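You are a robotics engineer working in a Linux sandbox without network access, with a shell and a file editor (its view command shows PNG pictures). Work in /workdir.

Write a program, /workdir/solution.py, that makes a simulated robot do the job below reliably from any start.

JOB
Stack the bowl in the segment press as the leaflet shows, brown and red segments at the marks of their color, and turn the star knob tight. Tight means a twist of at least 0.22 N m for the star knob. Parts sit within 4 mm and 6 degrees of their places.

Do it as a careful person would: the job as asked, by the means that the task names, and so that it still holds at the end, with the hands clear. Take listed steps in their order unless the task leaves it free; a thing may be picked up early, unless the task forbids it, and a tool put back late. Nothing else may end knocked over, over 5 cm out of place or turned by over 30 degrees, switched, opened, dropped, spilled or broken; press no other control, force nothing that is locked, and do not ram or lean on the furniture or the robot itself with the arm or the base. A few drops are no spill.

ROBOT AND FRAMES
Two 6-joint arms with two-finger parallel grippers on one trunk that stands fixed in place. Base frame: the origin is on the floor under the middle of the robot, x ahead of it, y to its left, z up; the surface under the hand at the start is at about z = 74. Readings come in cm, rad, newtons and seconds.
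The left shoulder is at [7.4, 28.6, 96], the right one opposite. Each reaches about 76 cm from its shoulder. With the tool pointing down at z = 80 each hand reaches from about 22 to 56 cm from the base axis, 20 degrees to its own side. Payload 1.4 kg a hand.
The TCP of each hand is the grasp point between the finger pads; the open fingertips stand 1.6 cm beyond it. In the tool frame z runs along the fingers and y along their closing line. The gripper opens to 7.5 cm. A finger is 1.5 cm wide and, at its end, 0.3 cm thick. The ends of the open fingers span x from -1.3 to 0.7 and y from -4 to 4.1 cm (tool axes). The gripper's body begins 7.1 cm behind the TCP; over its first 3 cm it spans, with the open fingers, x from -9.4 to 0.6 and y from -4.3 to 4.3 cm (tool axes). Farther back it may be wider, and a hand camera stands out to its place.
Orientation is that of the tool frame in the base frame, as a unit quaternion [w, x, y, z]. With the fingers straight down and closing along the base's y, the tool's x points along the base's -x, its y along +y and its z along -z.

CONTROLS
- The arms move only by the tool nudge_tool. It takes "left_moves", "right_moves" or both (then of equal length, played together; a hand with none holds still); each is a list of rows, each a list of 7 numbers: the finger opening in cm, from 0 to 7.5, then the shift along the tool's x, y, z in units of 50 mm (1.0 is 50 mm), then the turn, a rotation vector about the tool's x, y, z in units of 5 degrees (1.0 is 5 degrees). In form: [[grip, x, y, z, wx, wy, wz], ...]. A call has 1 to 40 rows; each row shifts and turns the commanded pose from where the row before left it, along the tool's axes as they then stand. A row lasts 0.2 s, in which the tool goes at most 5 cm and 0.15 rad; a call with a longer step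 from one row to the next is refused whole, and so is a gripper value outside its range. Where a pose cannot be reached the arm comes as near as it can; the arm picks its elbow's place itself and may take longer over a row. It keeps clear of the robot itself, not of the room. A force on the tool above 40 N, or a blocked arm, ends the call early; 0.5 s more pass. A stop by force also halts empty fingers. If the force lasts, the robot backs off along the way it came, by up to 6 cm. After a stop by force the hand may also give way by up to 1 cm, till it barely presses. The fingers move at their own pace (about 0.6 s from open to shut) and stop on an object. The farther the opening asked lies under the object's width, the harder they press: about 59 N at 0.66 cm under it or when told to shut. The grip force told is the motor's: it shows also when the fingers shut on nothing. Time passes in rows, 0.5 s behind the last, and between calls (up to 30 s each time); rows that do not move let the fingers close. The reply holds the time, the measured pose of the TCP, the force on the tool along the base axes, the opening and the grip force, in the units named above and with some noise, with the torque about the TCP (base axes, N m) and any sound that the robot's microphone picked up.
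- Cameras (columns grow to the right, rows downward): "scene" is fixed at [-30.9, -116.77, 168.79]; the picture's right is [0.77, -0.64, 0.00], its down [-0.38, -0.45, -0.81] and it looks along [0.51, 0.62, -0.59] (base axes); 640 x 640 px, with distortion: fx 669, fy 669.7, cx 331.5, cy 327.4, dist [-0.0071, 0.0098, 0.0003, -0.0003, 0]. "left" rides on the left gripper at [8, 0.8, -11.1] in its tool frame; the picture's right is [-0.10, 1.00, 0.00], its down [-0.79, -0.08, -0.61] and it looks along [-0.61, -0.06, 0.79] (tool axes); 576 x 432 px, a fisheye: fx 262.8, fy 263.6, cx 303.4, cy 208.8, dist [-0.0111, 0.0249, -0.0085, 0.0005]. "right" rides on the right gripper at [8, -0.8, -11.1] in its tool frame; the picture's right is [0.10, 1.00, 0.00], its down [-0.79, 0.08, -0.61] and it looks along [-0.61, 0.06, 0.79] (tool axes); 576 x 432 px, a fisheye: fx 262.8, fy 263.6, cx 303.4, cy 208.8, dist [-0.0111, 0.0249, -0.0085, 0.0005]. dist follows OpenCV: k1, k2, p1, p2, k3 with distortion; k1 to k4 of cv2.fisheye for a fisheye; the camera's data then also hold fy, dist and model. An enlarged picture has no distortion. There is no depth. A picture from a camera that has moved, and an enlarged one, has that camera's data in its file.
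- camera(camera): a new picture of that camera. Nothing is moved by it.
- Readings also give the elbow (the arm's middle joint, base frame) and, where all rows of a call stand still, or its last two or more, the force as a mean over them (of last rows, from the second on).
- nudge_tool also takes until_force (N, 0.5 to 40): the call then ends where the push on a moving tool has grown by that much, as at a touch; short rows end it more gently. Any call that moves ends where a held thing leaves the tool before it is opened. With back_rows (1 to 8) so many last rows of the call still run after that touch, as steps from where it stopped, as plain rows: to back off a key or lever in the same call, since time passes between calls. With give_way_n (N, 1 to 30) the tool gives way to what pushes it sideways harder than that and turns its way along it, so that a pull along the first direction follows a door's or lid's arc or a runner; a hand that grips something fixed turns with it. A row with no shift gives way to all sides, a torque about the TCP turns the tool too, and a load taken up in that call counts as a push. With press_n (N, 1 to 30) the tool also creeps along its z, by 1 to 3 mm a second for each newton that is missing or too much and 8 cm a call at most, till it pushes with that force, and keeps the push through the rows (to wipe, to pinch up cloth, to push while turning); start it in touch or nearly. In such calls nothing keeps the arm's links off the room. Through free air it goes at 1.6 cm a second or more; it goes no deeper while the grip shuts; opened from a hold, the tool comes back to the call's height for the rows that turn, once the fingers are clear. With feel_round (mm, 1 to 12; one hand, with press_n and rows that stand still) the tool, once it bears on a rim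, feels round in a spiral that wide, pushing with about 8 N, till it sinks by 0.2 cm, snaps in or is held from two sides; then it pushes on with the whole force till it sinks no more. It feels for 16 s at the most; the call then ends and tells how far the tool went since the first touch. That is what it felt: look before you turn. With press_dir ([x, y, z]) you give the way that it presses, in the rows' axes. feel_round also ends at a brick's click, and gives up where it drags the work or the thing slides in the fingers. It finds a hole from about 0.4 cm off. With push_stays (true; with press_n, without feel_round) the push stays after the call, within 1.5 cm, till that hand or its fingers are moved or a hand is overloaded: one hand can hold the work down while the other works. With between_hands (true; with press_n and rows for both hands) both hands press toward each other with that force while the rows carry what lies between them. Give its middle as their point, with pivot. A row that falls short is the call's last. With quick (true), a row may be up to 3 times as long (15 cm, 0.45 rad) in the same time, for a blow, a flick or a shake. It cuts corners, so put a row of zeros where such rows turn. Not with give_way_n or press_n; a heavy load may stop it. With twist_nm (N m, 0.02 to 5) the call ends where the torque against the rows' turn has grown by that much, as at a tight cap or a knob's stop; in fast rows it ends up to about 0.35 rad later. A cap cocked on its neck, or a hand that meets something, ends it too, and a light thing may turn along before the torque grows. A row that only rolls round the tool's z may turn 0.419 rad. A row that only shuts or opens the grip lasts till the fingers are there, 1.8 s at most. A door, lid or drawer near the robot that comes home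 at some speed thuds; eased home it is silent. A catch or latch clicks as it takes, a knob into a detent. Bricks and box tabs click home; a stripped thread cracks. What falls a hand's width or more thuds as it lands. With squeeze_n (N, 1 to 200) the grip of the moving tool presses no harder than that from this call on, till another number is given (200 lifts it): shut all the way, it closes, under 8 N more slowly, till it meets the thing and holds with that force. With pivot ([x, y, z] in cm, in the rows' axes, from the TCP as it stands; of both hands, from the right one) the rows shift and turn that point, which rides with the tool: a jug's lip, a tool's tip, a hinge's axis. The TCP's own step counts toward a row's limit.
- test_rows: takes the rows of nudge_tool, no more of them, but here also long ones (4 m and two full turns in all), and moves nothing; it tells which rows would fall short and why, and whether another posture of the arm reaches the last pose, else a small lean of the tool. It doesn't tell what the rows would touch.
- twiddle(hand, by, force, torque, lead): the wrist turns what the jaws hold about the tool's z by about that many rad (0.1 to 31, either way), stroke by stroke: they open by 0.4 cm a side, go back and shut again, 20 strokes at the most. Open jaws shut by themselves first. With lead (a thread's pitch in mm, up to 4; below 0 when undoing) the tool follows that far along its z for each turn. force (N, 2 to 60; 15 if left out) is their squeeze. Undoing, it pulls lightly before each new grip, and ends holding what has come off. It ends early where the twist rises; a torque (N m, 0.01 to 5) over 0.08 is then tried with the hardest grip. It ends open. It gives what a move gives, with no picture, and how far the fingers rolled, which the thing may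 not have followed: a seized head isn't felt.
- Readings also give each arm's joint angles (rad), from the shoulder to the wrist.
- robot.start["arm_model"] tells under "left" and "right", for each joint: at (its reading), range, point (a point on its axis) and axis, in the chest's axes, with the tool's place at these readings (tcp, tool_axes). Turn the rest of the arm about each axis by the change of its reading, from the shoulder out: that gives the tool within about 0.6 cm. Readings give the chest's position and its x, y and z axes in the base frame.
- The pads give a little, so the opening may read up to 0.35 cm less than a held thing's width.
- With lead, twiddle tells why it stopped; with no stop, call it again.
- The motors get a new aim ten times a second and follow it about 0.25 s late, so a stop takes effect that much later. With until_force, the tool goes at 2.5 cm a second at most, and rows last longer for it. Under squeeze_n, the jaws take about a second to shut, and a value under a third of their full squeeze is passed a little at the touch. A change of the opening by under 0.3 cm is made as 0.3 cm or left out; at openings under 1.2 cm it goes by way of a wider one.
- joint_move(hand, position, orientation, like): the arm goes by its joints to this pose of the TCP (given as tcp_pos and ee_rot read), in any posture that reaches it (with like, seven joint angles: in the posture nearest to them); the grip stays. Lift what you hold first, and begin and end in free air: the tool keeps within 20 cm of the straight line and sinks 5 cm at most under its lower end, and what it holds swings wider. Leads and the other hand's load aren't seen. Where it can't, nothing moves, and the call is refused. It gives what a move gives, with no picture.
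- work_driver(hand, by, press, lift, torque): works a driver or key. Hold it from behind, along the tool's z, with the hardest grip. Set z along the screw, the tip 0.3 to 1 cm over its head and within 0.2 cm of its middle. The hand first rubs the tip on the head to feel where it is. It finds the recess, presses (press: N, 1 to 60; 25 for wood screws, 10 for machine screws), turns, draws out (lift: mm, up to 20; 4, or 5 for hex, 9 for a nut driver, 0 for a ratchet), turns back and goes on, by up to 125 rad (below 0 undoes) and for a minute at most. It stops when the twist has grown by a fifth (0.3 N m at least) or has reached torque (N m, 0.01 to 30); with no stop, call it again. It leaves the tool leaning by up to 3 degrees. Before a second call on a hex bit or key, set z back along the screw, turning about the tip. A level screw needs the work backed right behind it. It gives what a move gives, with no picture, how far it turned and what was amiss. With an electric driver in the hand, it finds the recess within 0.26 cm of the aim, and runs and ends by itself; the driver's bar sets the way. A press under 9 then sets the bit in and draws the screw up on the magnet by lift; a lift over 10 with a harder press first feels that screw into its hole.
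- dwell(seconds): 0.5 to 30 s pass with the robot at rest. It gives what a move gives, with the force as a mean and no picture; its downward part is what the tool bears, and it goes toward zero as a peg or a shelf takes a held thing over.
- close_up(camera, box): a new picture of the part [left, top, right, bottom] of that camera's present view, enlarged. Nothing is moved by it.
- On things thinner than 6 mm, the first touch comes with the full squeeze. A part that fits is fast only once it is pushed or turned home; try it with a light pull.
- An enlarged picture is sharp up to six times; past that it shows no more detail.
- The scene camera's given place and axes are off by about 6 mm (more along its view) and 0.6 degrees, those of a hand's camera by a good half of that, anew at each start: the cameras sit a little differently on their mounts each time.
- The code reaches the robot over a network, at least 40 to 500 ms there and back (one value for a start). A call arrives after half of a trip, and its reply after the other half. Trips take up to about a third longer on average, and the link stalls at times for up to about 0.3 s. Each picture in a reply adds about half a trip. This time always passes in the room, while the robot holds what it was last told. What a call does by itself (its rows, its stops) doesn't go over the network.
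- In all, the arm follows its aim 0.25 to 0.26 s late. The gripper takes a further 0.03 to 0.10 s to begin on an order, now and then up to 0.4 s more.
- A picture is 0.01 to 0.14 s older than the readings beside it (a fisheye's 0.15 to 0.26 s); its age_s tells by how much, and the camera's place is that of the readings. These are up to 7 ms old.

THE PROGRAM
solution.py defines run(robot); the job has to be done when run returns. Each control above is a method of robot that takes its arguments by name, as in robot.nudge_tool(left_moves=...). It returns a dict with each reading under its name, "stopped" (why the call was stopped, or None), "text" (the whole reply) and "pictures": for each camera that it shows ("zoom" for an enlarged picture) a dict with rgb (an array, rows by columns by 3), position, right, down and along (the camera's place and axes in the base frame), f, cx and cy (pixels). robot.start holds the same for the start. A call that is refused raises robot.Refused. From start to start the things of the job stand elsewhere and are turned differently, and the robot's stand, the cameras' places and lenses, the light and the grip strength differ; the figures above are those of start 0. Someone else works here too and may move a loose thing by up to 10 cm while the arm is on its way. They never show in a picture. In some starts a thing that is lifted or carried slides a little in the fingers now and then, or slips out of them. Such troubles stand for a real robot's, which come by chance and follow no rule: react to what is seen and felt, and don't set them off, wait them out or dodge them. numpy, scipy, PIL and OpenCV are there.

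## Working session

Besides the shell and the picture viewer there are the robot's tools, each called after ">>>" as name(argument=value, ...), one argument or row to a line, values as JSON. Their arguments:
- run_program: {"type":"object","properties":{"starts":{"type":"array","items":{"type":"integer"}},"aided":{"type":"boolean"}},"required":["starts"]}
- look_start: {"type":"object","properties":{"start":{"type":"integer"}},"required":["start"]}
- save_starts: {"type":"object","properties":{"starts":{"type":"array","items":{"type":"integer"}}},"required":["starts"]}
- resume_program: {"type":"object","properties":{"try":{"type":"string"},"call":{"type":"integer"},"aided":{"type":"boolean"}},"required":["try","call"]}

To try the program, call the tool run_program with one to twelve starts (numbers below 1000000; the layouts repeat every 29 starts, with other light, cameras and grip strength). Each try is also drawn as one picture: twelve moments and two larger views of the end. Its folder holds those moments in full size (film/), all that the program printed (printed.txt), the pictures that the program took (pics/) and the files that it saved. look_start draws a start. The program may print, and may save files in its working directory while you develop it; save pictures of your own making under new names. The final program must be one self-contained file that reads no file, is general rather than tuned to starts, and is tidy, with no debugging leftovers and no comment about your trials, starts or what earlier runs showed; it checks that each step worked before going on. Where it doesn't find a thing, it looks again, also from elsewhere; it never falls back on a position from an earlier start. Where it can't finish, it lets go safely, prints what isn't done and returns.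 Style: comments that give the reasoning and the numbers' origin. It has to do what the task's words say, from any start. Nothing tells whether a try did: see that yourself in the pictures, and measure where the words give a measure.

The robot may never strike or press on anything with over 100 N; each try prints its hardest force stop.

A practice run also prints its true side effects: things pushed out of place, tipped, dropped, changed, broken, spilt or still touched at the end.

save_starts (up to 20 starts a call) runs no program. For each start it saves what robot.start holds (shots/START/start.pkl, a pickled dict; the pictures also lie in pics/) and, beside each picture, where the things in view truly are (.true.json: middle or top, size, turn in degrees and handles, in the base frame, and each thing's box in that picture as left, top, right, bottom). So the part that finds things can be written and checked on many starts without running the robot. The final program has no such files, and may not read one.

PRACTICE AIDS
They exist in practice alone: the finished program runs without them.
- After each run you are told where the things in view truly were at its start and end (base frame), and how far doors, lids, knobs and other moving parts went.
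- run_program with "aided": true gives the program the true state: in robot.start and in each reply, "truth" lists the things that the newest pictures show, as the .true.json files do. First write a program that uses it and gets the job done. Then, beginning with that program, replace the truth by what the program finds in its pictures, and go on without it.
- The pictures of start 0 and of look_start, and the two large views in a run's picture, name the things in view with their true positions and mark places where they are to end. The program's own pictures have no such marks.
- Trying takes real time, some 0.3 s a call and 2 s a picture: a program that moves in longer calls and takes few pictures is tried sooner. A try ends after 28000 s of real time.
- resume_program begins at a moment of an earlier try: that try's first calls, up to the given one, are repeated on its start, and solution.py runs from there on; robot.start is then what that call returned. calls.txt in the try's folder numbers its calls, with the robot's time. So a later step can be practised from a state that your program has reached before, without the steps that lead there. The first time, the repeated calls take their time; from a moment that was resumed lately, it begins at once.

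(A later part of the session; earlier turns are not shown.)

```bash
cd /workdir; ls dev dev/src; wc -l dev/src/*
```

```text
dev:
ba.py
base0.py
both.sh
brief.sh
build.py
calibrated.pkl
cam0.py
crops.py
exp1.py
exp2.py
fingerfit.py
hook.py
hook0.py
kin0.py
mont.py
mounts.pkl
offline.py
opt_rod.py
opt_survey.py
partfit.py
pressfit.py
replay.py
res_data.py
resume.py
show.py
sightings.pkl
src
src_run013
src_run017
src_run020
src_run022
src_run025
src_run027
t_cal.py
t_cal2.py
t_cal3.py
t_case.py
t_col.py
t_dbg.py
t_find.py
t_flip.py
t_follow.py
t_free.py
t_guess.py
t_hand.py
t_held.py
t_held2.py
t_knob.py
t_knob2.py
t_knob3.py
t_left.py
t_map.py
t_parts.py
t_plan.py
t_plans.py
t_plays.py
t_press.py
t_refit.py
t_release.py
t_route.py
t_scan.py
t_scan2.py
t_seat.py
t_seepress.py
t_shelf.py
t_trunk.py
t_truth.py
t_wash.py
t_why.py
tools.py
w_world.py

dev/src:
10_geometry.py
20_shapes.py
30_view.py
35_press.py
37_parts.py
38_find.py
40_chain.py
45_hand.py
50_arm.py
55_room.py
60_plan.py
70_sight.py
80_job.py
    86 dev/src/10_geometry.py
   128 dev/src/20_shapes.py
   253 dev/src/30_view.py
    94 dev/src/35_press.py
   126 dev/src/37_parts.py
   305 dev/src/38_find.py
   104 dev/src/40_chain.py
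    39 dev/src/45_hand.py
   289 dev/src/50_arm.py
   157 dev/src/55_room.py
   217 dev/src/60_plan.py
   305 dev/src/70_sight.py
   468 dev/src/80_job.py
  2571 total
```

```bash
cd /workdir/dev; cat src/80_job.py
```

```text
# ---------------------------------------------------------------------------------------------
# The job: carrying the parts to their seats in the leaflet's order, and turning the knob.
# ---------------------------------------------------------------------------------------------
SQUEEZE = 50  # N; at half of that, a segment that touches a rim turns between the pads
ROLL = 1.85  # the wrist rolls by 2.06 either way
KNOB_GRIP = pose(DOWN, 1.45 * Z)  # the fingertips reach to the underside of the lobes


def leaflet():
    """The seats, step by step. Heights add up from the parts' own; a ring meets the spider's step at its rim.

    The knob's seat is where it stands on the start of the thread.
    """
    pockets = [Seat(kind, FLOOR, 6.69, angle, DIVIDER_TOP)
               for kind, angle in zip([PADAUK, MAPLE, WALNUT, MAPLE] * 3, POCKETS)]
    rings = [[Seat(kind, 4.8 + 1.9 * level, rim=5.75 + 1.93 * level)] for level, kind in enumerate(RINGS)]
    return [pockets[::2], pockets[1::2], [Seat(SPIDER, 3.3, angle=60 * DEG)], *rings,
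            [Seat(DISC, 10.6)], [Seat(WASHER, 13.6)], [Seat(KNOB, 15.6)]]


class Slipped(Exception):
    """The part has left the fingers."""


class Job(Lookout):
    def __init__(self, robot):
        super().__init__(robot)
        self.steps, self.tight = leaflet(), False

    def open_seats(self):
        """The empty seats of the first step that is not done."""
        return next(filter(None, ([seat for seat in step if seat.thing is None] for step in self.steps)), [])

    def work(self):
        for _ in range(100):  # 19 parts, some of which are carried twice or need a second attempt
            if self.open_seats():
                self.carry(self.choose(self.open_seats()))
            elif self.tighten(self.steps[-1][0]):
                return
        raise Stuck("too many attempts failed")

    def finish(self):
        """Put down what is still held, and take the hands away."""
        for arm in self.arms:
            if arm.load:
                self.set_aside(arm.load)
        for arm in self.arms:
            self.travel(arm, self.overhead(arm, 55 * DEG))

    def undone(self):
        missing = collections.Counter(seat.kind.name for step in self.steps for seat in step if seat.thing is None)
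        return [f"{count} x {name} not in the press" for name, count in missing.items()] + \
            ["the star knob is not tight"] * (not self.tight)

    # ----- Choosing and taking a part -----

    def choose(self, seats):
        """The cheapest carry that serves these seats. If there is none, the parts are looked at anew."""
        room = self.room
        wanted = [t for t in room.things if t.seat is None and any(seat.kind is t.kind for seat in seats)]
        for attempt in range(4):
            for thing in room.things:
                if attempt and thing in wanted and not thing.lost:
                    self.review(thing)
                if thing.lost and (thing in wanted or thing.pose is not None) and (attempt or not thing.hunted):
                    self.hunt(thing, attempt > 1)
                    thing.hunted = thing.lost
            plan = self.best_plan([thing for thing in wanted if not thing.lost], seats)
            if plan:
                return plan
            if wanted[0].kind in RINGS and not wanted[0].lost:
                self.draw_nearer(wanted[0])
        raise Stuck(f"no way was found to bring a {wanted[0].kind.name} to the press")

    def best_plan(self, things, seats):
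        """A part that lies loose on the press goes first; parts that have given trouble go last."""
        def distance(thing):
            return norm((thing.pose - self.room.press)[:2, 3])

        things, plans = [thing for thing in things if distance(thing) < 9.5] or things, []
        for effort in range(4):
            for thing in sorted(things, key=lambda thing: distance(thing) + 20 * thing.failures):
                plans.append(Plan(self.room, thing, self.seats_for(thing, seats), effort))
                if effort and plans[-1].cost < np.inf:
                    break
            best = min(plans, key=lambda plan: plan.cost + 3 * plan.thing.failures, default=None)
            if best and best.cost < (np.inf if effort else 1.7 * CARRY_COST):
                return best
        return None

    def seats_for(self, thing, seats):
        loose = [t.body for t in self.room.things if t.seat is None and not t.lost and t is not thing]
        return [seat for seat in seats if seat.kind is thing.kind
                and all(apart((seat.kind.solids, self.room.press @ seat.pose), body, 0.1) > -0.1 for body in loose)]

    def draw_nearer(self, ring):
        """Hook a ring that lies too far off to be gripped, and draw it over the board toward the arm."""
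        arm = self.nearest_arm(ring.pose[:3, 3])
        if norm((ring.pose[:3, 3] - arm.foot)[:2]) < 55:  # then distance is not what hinders
            return
        tool, pull = hook_for(self.room, arm, ring)
        if tool is not None and self.travel(arm, arm.joints_for(shift(Z * HOVER) @ tool)):
            self.observe(arm, arm.look_round(), ring)
            tool, pull = hook_for(self.room, arm, ring)
            say("HOOK", tool is not None and tool[:3, 3], tool is not None and tool[:3, 2], pull)
        if tool is not None and not ring.lost and self.travel(arm, arm.joints_for(shift(Z * HOVER) @ tool)):
            if not arm.glide(tool, 0.25, free=False) and not arm.glide(shift(pull) @ tool, 0.15, free=False):
                ring.pose = shift(pull - unit(pull)) @ ring.pose  # the fingers meet its wall after about 1 cm
            arm.glide(shift(Z * HOVER) @ arm.tool)

    def carry(self, plan):
        arm, thing = plan.arm, plan.thing
        try:
            if self.pick(plan):
                self.deliver(plan)
        except Slipped:
            thing.pose, thing.lost, arm.load = arm.tool @ inverse(plan.grip), True, None
            arm.set_grip(plan.pinch.width + plan.spare(plan.seat)[0])
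            arm.glide(shift(Z * 2) @ arm.tool)

    def pick(self, plan):
        """Take the thing as planned and lift it. Returns whether the fingers closed on it."""
        arm, thing, kind, width = plan.arm, plan.thing, plan.thing.kind, plan.pinch.width
        thing.failures += 1
        thing.spurned.append(thing.pose @ plan.grip)
        arm.grip = width + plan.spare()[0]
        for _ in range(3):
            expected = thing.pose @ plan.grip
            if not self.travel(arm, arm.joints_for(shift(approach(kind, thing.pose, expected)) @ expected)):
                return False
            self.observe(arm, arm.look_round(), thing)
            plan.obstacles, tool = self.room.obstacles(thing), thing.pose @ plan.grip
            miss = gap(expected, tool)
            if thing.lost or norm(miss[3:]) > 0.3 or not plan.is_clear(arm, thing.pose, plan.grip, width):
                thing.failures -= 0.7
                thing.spurned.pop()
                return False
            if norm(miss[:3]) < 1.2:
                break
        away, lift = approach(kind, thing.pose, tool), self.room.lift(thing)
        stopped = arm.glide(shift(2.5 * unit(away)) @ tool, still=0, free=False) or arm.glide(shift(0.25 * Z) @ tool)
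        if not stopped:
            arm.settle(tool, 0.12)
            grip = inverse(thing.pose) @ arm.tool
            # Closing centres the part.
            plan.grip = grip @ shift(Y * carry(inverse(grip) @ plan.grip, Z * TIP)[1])
            arm.set_grip(0.0, squeeze_n=SQUEEZE)
        if stopped or not self.holds(plan):
            arm.set_grip(width + plan.spare()[0])
            arm.glide(shift(away) @ arm.tool)
            return False
        arm.load = plan
        arm.glide(shift(Z * lift) @ arm.tool, free=lift == HOVER)
        return True

    def holds(self, plan):
        return max(plan.pinch.width - 0.9, 0.2) < plan.arm.opening < plan.pinch.width + 0.7

    def inspect(self, plan, doubt):
        """Make sure that the part is still held, and see how. Returns the picture."""
        if plan.arm.interrupted:
            plan.arm.set_grip(0.0)
        if not self.holds(plan):
            raise Slipped
        view = plan.arm.look_round()
        self.see_held(view, plan, doubt)
        return view

    # ----- Carrying it, and putting it down on the board -----

    def deliver(self, plan):
        """Bring the held part to where it is to go. If the grip will not do for that, plan anew with it."""
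        arm, aside, sought = plan.arm, False, False
        for _ in range(7):
            self.inspect(plan, -1)
            tool, plan.obstacles = self.release_pose(plan), self.room.obstacles(plan.thing)
            # A part that sits crooked between the pads will not stay so.
            aside |= bool(plan.seat) and abs(abs(plan.grip[2, 1]) - abs(plan.pinch.closing[2])) > 0.15
            if aside or not plan.is_clear(arm, tool @ inverse(plan.grip), plan.grip, plan.pinch.width, plan.seat):
                if not self.replan(plan, aside):
                    break
                tool = self.release_pose(plan)
            above = shift(Z * (plan.seat.arrival if plan.seat else HOVER)) @ tool
            q = arm.joints_for(above)
            arrived = self.travel(arm, q if arm.leeway(q) > 0.03 else arm.nearest(above, arm.joints))
            if arrived and plan.seat and not sought and self.see_press(arm, arm.look_round(), plan.thing) is None:
                sought, aside = True, False
                self.seek_press()
            elif arrived and (self.insert(plan) if plan.seat else self.lay_down(plan)):
                return
            else:
                aside = not arm.interrupted
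        self.set_aside(plan)

    def release_pose(self, plan):
        """The tool's pose for letting go, with the grip as it truly is."""
        kind = plan.thing.kind
        if plan.seat:
            return kind.like(self.room.press @ plan.seat.pose, plan.tool @ inverse(plan.grip)) @ plan.grip
        T = plan.target
        return shift(Z * (BOARD + kind.drop(T) - T[2, 3])) @ kind.like(T, plan.tool @ inverse(plan.grip)) @ plan.grip

    def replan(self, plan, aside):
        seats = self.seats_for(plan.thing, self.open_seats())
        for effort in range(3):
            other = Plan(self.room, plan.thing, seats, effort, plan, aside)
            if other.cost < np.inf:
                plan.seat, plan.tool, plan.target, plan.effort = other.seat, other.tool, other.target, effort
                return True
        return False

    def let_go(self, plan, away):
        """Open as widely as there is room for, since the hand sways by some mm as it starts to rise, and leave."""
        arm, bodies = plan.arm, self.room.bodies()

        def closeness(opening):
            return sum(np.exp(-4 * apart((hand(opening, arm.side), arm.tool), body, 1.5)) for body in bodies)

        arm.load = None
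        arm.set_grip(min(np.minimum(plan.pinch.width + np.array([0.7, 1.3, 1.9, 2.5]), 7.5), key=closeness))
        arm.glide(shift(away) @ arm.tool, free=False)

    def lay_down(self, plan):
        arm, thing, kind = plan.arm, plan.thing, plan.thing.kind
        self.observe(arm, self.inspect(plan, 0.05), held=thing)
        arm.glide(shift(Z * (BOARD + kind.drop(thing.pose) - thing.pose[2, 3])) @ arm.tool, 0.25, free=False)
        T = arm.tool @ inverse(plan.grip)
        R = turn_onto(T[:3, :3] @ kind.nearest_rest(T)[0], -Z) @ T[:3, :3]
        T = pose(R, [*T[:2, 3], BOARD + kind.drop(R)])
        self.let_go(plan, approach(kind, T, arm.tool))
        thing.pose, thing.failures, thing.spurned = T, min(thing.failures, 0.5), []
        self.observe(arm, arm.look_round(), thing)
        return True

    def set_aside(self, plan):
        """Put the part on a free spot, tilted as it is or with the fingers straight down; failing that, where it is.

        If the fingers reach beyond it, it is let go a little above the board.
        """
        arm, thing, kind, air = plan.arm, plan.thing, plan.thing.kind, 0
        plan.obstacles = self.room.obstacles(thing)
        for height, spot, R, yaw in itertools.product((0, 0.6, 1.5), self.room.free_spots(thing),
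                                                      (arm.tool[:3, :3], DOWN), POCKETS):
            T = pose(turn(Z * yaw) @ R @ plan.grip[:3, :3].T, spot)
            T = shift(Z * (kind.drop(T) + height)) @ T
            if plan.is_clear(arm, T, plan.grip, plan.pinch.width) and \
                    self.travel(arm, arm.joints_for(shift(Z * HOVER) @ T @ plan.grip)):
                air = height
                break
        T = arm.tool @ inverse(plan.grip)
        arm.glide(shift(Z * (BOARD + air + kind.drop(T) - T[2, 3])) @ arm.tool, 0.2, free=False, until_force=25)
        thing.pose = arm.tool @ inverse(plan.grip)
        self.let_go(plan, Z * HOVER)
        thing.lost = True

    # ----- Putting it into the press -----

    def sight(self, plan, doubt=0.2):
        """From one picture: the grip, and the pose that the part is to have in its seat."""
        arm, thing = plan.arm, plan.thing
        press = self.see_press(arm, self.inspect(plan, doubt), thing)
        thing.pose = arm.tool @ inverse(plan.grip)
        return thing.kind.like((self.room.press if press is None else press) @ plan.seat.pose, thing.pose)

    def steer(self, plan, goal, **options):
        """A small move of the held part toward a pose, judged at the middle of its underside."""
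        point = carry(plan.arm.tool @ inverse(plan.grip), -Z * plan.thing.kind.half)
        return plan.arm.correct(goal @ plan.grip, point=point, **options)

    def miss(self, plan, goal):
        """The step that would bring the middle of the held part's underside to where a pose has it."""
        below = shift(-Z * plan.thing.kind.half)
        return gap(plan.arm.tool @ inverse(plan.grip) @ below, goal @ below)

    def height(self, plan, target):
        return (inverse(target) @ plan.arm.tool @ inverse(plan.grip))[2, 3]

    def line_up(self, plan, target, offset):
        """Come down to the gate in short steps, so that most joints keep their way while errors are taken out."""
        up = plan.seat.gate
        plan.arm.glide(shift(Z * (up + 1.0) + offset) @ target @ plan.grip)
        for height in (0.6, 0.25, 0, 0, 0, 0, None):
            target = self.sight(plan)
            miss = self.miss(plan, shift(offset) @ target @ shift(Z * up))
            say("gate", miss * MM)
            if height is None or norm(miss[:2]) < plan.seat.play and norm(miss[3:]) < 0.03 and miss[2] > -0.45:
                break
            if not self.steer(plan, shift(offset) @ target @ shift(Z * (up + height))) and not height:
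                break
        return target

    def enter(self, plan, target, offset):
        """Go down past the rim. Returns the seat's pose as seen anew, and whether the part went in.

        The arm presses with 15 N for each cm that it is held back, so it is led by half a cm at the most. Where
        the part stands on the rim, it is led sideways too, further each time, until friction lets it slide in.
        """
        end, stalls = max(plan.seat.gate - 1.3, 0), 0
        while stalls < 4 and self.height(plan, target) > end + 0.12:
            before, lead = self.height(plan, target), 0.25 if stalls else 0.5
            goal = shift(offset) @ target @ shift(Z * max(before - lead, end - 0.08))
            self.steer(plan, goal, pace=0.12, free=False)
            say("  step", self.miss(plan, target @ shift(Z * end)) * MM, plan.arm.force)
            if self.height(plan, target) > before - 0.1:
                stalls, target = stalls + 1, self.sight(plan)
                miss = self.miss(plan, target)
                offset = offset + 1.3 * miss[:3] * [1, 1, 0]
                offset *= min(1, 0.4 / max(norm(offset), 1e-6))
                say("  stall", miss * MM, offset * 10)
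                if norm(miss[3:]) > 0.1 or -miss[2] < end + 0.25:
                    break
            else:
                offset = 0.5 * offset
        target = self.sight(plan)
        say("down", self.miss(plan, target @ shift(Z * end)) * MM)
        return target, self.height(plan, target) < end + (0.45 if end else 0.25)

    def sink(self, plan, target):
        """Lower the part from the rim into its seat, as far as it goes. Returns the seat's pose as last seen.

        Pushed from one side, a bore locks on the rod, and the arm would shove the loose press. So the steps are
        short at first, and once 3.5 cm of the rod guide the part, the grip is eased so that it can right itself.
        """
        arm, stalls = plan.arm, 0
        while stalls < 3 and self.height(plan, target) > 0.15:
            before = self.height(plan, target)
            depth = plan.seat.gate - before
            step = min(0.4 + 0.4 * depth, 2.2, before - 0.5) if before > 1 else before + 0.08
            arm.glide(shift(Z * (before - step)) @ target @ plan.grip, 0.2, free=False,
                      squeeze_n=15 if depth > 3.5 else SQUEEZE)
            if plan.seat.gate > 1.3:
                say("  sink", self.miss(plan, target) * MM, arm.force, arm.squeeze)
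            if before - self.height(plan, target) < max(0.15, 0.3 * step):
                if before < 0.6:
                    break
                arm.follow([arm.joints], free=False)  # takes the load off
                stalls, target = stalls + 1, self.sight(plan, 0.05)
        return target

    def insert(self, plan):
        """Put the held part into its seat and let go. Returns False if it is still held, over the seat."""
        arm, thing, kind, seat = plan.arm, plan.thing, plan.thing.kind, plan.seat
        if (arm.tool @ inverse(plan.grip))[2, 2] < 0:  # either side will do, but heights count along the part's z
            plan.grip = spin(X * np.pi) @ plan.grip
        for attempt in range(5):
            if kind is KNOB:  # once it is on the thread, turning it back would turn the press
                self.wind(arm, plan.grip, seat.pose[2, 3] + seat.arrival, 30 * DEG - ROLL, 1)
            offset = polar(0.08 * (attempt > 1), 2.1 * attempt)
            target = self.line_up(plan, self.sight(plan, 0.03 - 0.1 * attempt), offset)
            target, entered = self.enter(plan, target, offset)
            if entered and (kind is not KNOB or self.start_thread(plan)):
                break
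            arm.glide(shift(Z * (seat.arrival - self.height(plan, target))) @ arm.tool)
        else:
            seat.spurned.append(arm.tool)
            return False
        if kind is KNOB:
            self.let_go(plan, 0 * Z)
            thing.seat, seat.thing = inverse(self.room.press) @ thing.pose, thing
            return True
        target = self.sink(plan, target)
        if seat.gate > 1.3:
            target = self.sight(plan)
            say("seat", gap(thing.pose, target) * MM, arm.force)
        self.let_go(plan, Z * max(HOVER, approach(kind, target, arm.tool)[2]))
        thing.pose = target
        self.confirm(arm, thing, seat)
        return True

    def confirm(self, arm, thing, seat):
        """Count a part as seated if a picture shows it well within the 4 mm and 6 degrees allowed."""
        point, share = thing.pose[:3, 3], 0.8 if thing.failures < 2 else 0.92
        for _ in itertools.chain([None], self.visit(arm, point, 20, 3)):
            view = arm.look_round()
            press = self.see_press(arm, view)
            if press is None:
                self.seek_press()
                thing.pose = thing.kind.like(self.room.press @ seat.pose, thing.pose)
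                continue
            fit, miss = self.sits(view, press, thing, seat)
            say("LEFT", thing.kind.name, miss * MM, fit.match, fit.count)
            notefit("left", view, thing.kind.name, fit)
            if fit.match > 0.5 and norm(miss[:3]) < share * 0.4 and norm(miss[3:]) < share * 6 * DEG:
                thing.seat, seat.thing = thing.kind.like(seat.pose, inverse(self.room.press) @ fit.pose), thing
                return
            if fit.match > 0.7:  # plainly askew, so it is to be picked up again
                thing.pose = fit.pose
                return
        thing.lost = True

    # ----- The star knob -----

    def roll(self, arm):
        """How far the hand is rolled clockwise from the way in which its arm points at the press."""
        return wrap(np.arctan2(*(self.room.press[:3, 3] - arm.foot)[1::-1]) - yaw_of(arm.tool[:3, :3] @ DOWN))

    def wind(self, arm, grip, height, roll, pace, **options):
        """Take the hand round the rod to that roll, as if it held the knob with its middle at that height."""
        yaw, angle = yaw_of(arm.tool @ inverse(grip)), roll - self.roll(arm)
        place = self.room.press[:3, 3] + Z * height
        return arm.trace([pose(turn(Z * (yaw - part)), place) @ grip
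                          for part in np.linspace(0, angle, int(abs(angle) / 0.15) + 2)[1:]], pace, **options)

    def start_thread(self, plan):
        """Turn the held knob forward under a light push. Returns whether it is then seen or felt to be on the rod."""
        arm = plan.arm
        self.wind(arm, plan.grip, plan.seat.pose[2, 3] - 0.15, ROLL, 0.6, free=False, twist_nm=0.2)
        miss = self.miss(plan, self.sight(plan))
        say("thread", miss * MM)
        if norm(miss[:2]) < 0.17 and miss[2] > -0.15:
            return True
        before = arm.tool
        arm.glide(shift(Z * 0.8) @ before, 0.15, free=False)  # a pull of 12 N at the most
        say("pull", gap(before, arm.tool) * MM)
        return arm.tool[2, 3] < before[2, 3] + 0.4

    def tighten(self, seat):
        """Run the knob down in light, quick strokes, and tighten it in a firm, slow one. Returns whether it is tight.

        Stops on torque leave out the joints' friction, so one at 0.35 N m is safely over the 0.22 asked for.
        """
        thing, press = seat.thing, self.room.press
        arm = min(self.arms, key=lambda arm: norm(arm.foot - press[:3, 3]))
        height, snug = seat.pose[2, 3] - 0.4, False  # half way down the thread's free length
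        tool = pose(turn(Z * np.arctan2(*(press[:3, 3] - arm.foot)[1::-1])), press[:3, 3] + Z * height) @ KNOB_GRIP
        arm.set_grip(6.2)
        if norm((arm.tool - tool)[:3, 3]) > 1.5:
            if not self.travel(arm, arm.nearest(shift(Z * 3.5) @ tool, self.overhead(arm, 0))) or arm.glide(tool):
                return False
        for _ in range(24):
            self.wind(arm, KNOB_GRIP, height, -0.8 if snug else 30 * DEG - ROLL, 1)
            seen = self.see_knob(arm, thing)
            if seen:  # with two lobes on each pad, it neither turns as they close nor rolls out from between them
                askew = wrap(yaw_of(arm.tool) - yaw_of(thing.pose), 60 * DEG)
                self.wind(arm, KNOB_GRIP, height, self.roll(arm) + askew, 0.5)
            self.wind(arm, KNOB_GRIP, height, self.roll(arm), 0.3)
            arm.set_grip(0.0, squeeze_n=40 if snug else 12)
            if not 2.6 < arm.opening < 5.2:
                thing.lost, thing.seat, seat.thing = True, None, None
            elif snug:
                stopped = self.wind(arm, KNOB_GRIP, height - 0.1, self.roll(arm) + 0.45, 0.09, free=False, twist_nm=0.35)
                self.tight, snug = "torque" in (stopped or ""), False
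            else:
                snug = bool(self.wind(arm, KNOB_GRIP, height - 0.1, ROLL, 0.7, free=False, twist_nm=0.15))
            say("stroke", thing.seat is not None and thing.seat[:3, 3] * 10, seen, snug, self.tight, arm.opening)
            arm.set_grip(6.2)
            if self.tight or thing.lost:
                break
        arm.glide(shift(Z * 3.5) @ arm.tool, free=False)
        if self.tight and self.see_knob(arm, thing) and thing.seat[2, 3] > height:
            self.tight = False
            raise Stuck("the star knob has jammed before it reached the washer")
        say("knob at", thing.seat is not None and thing.seat[:3, 3] * 10)
        return self.tight


def run(robot):
    job = Job(robot)
    try:
        try:
            job.prepare()
            job.work()
        finally:
            job.finish()
    except (Stuck, robot.Refused) as reason:
        print("Stopped:", reason)
    for item in job.undone():
        print("Not done:", item)
```

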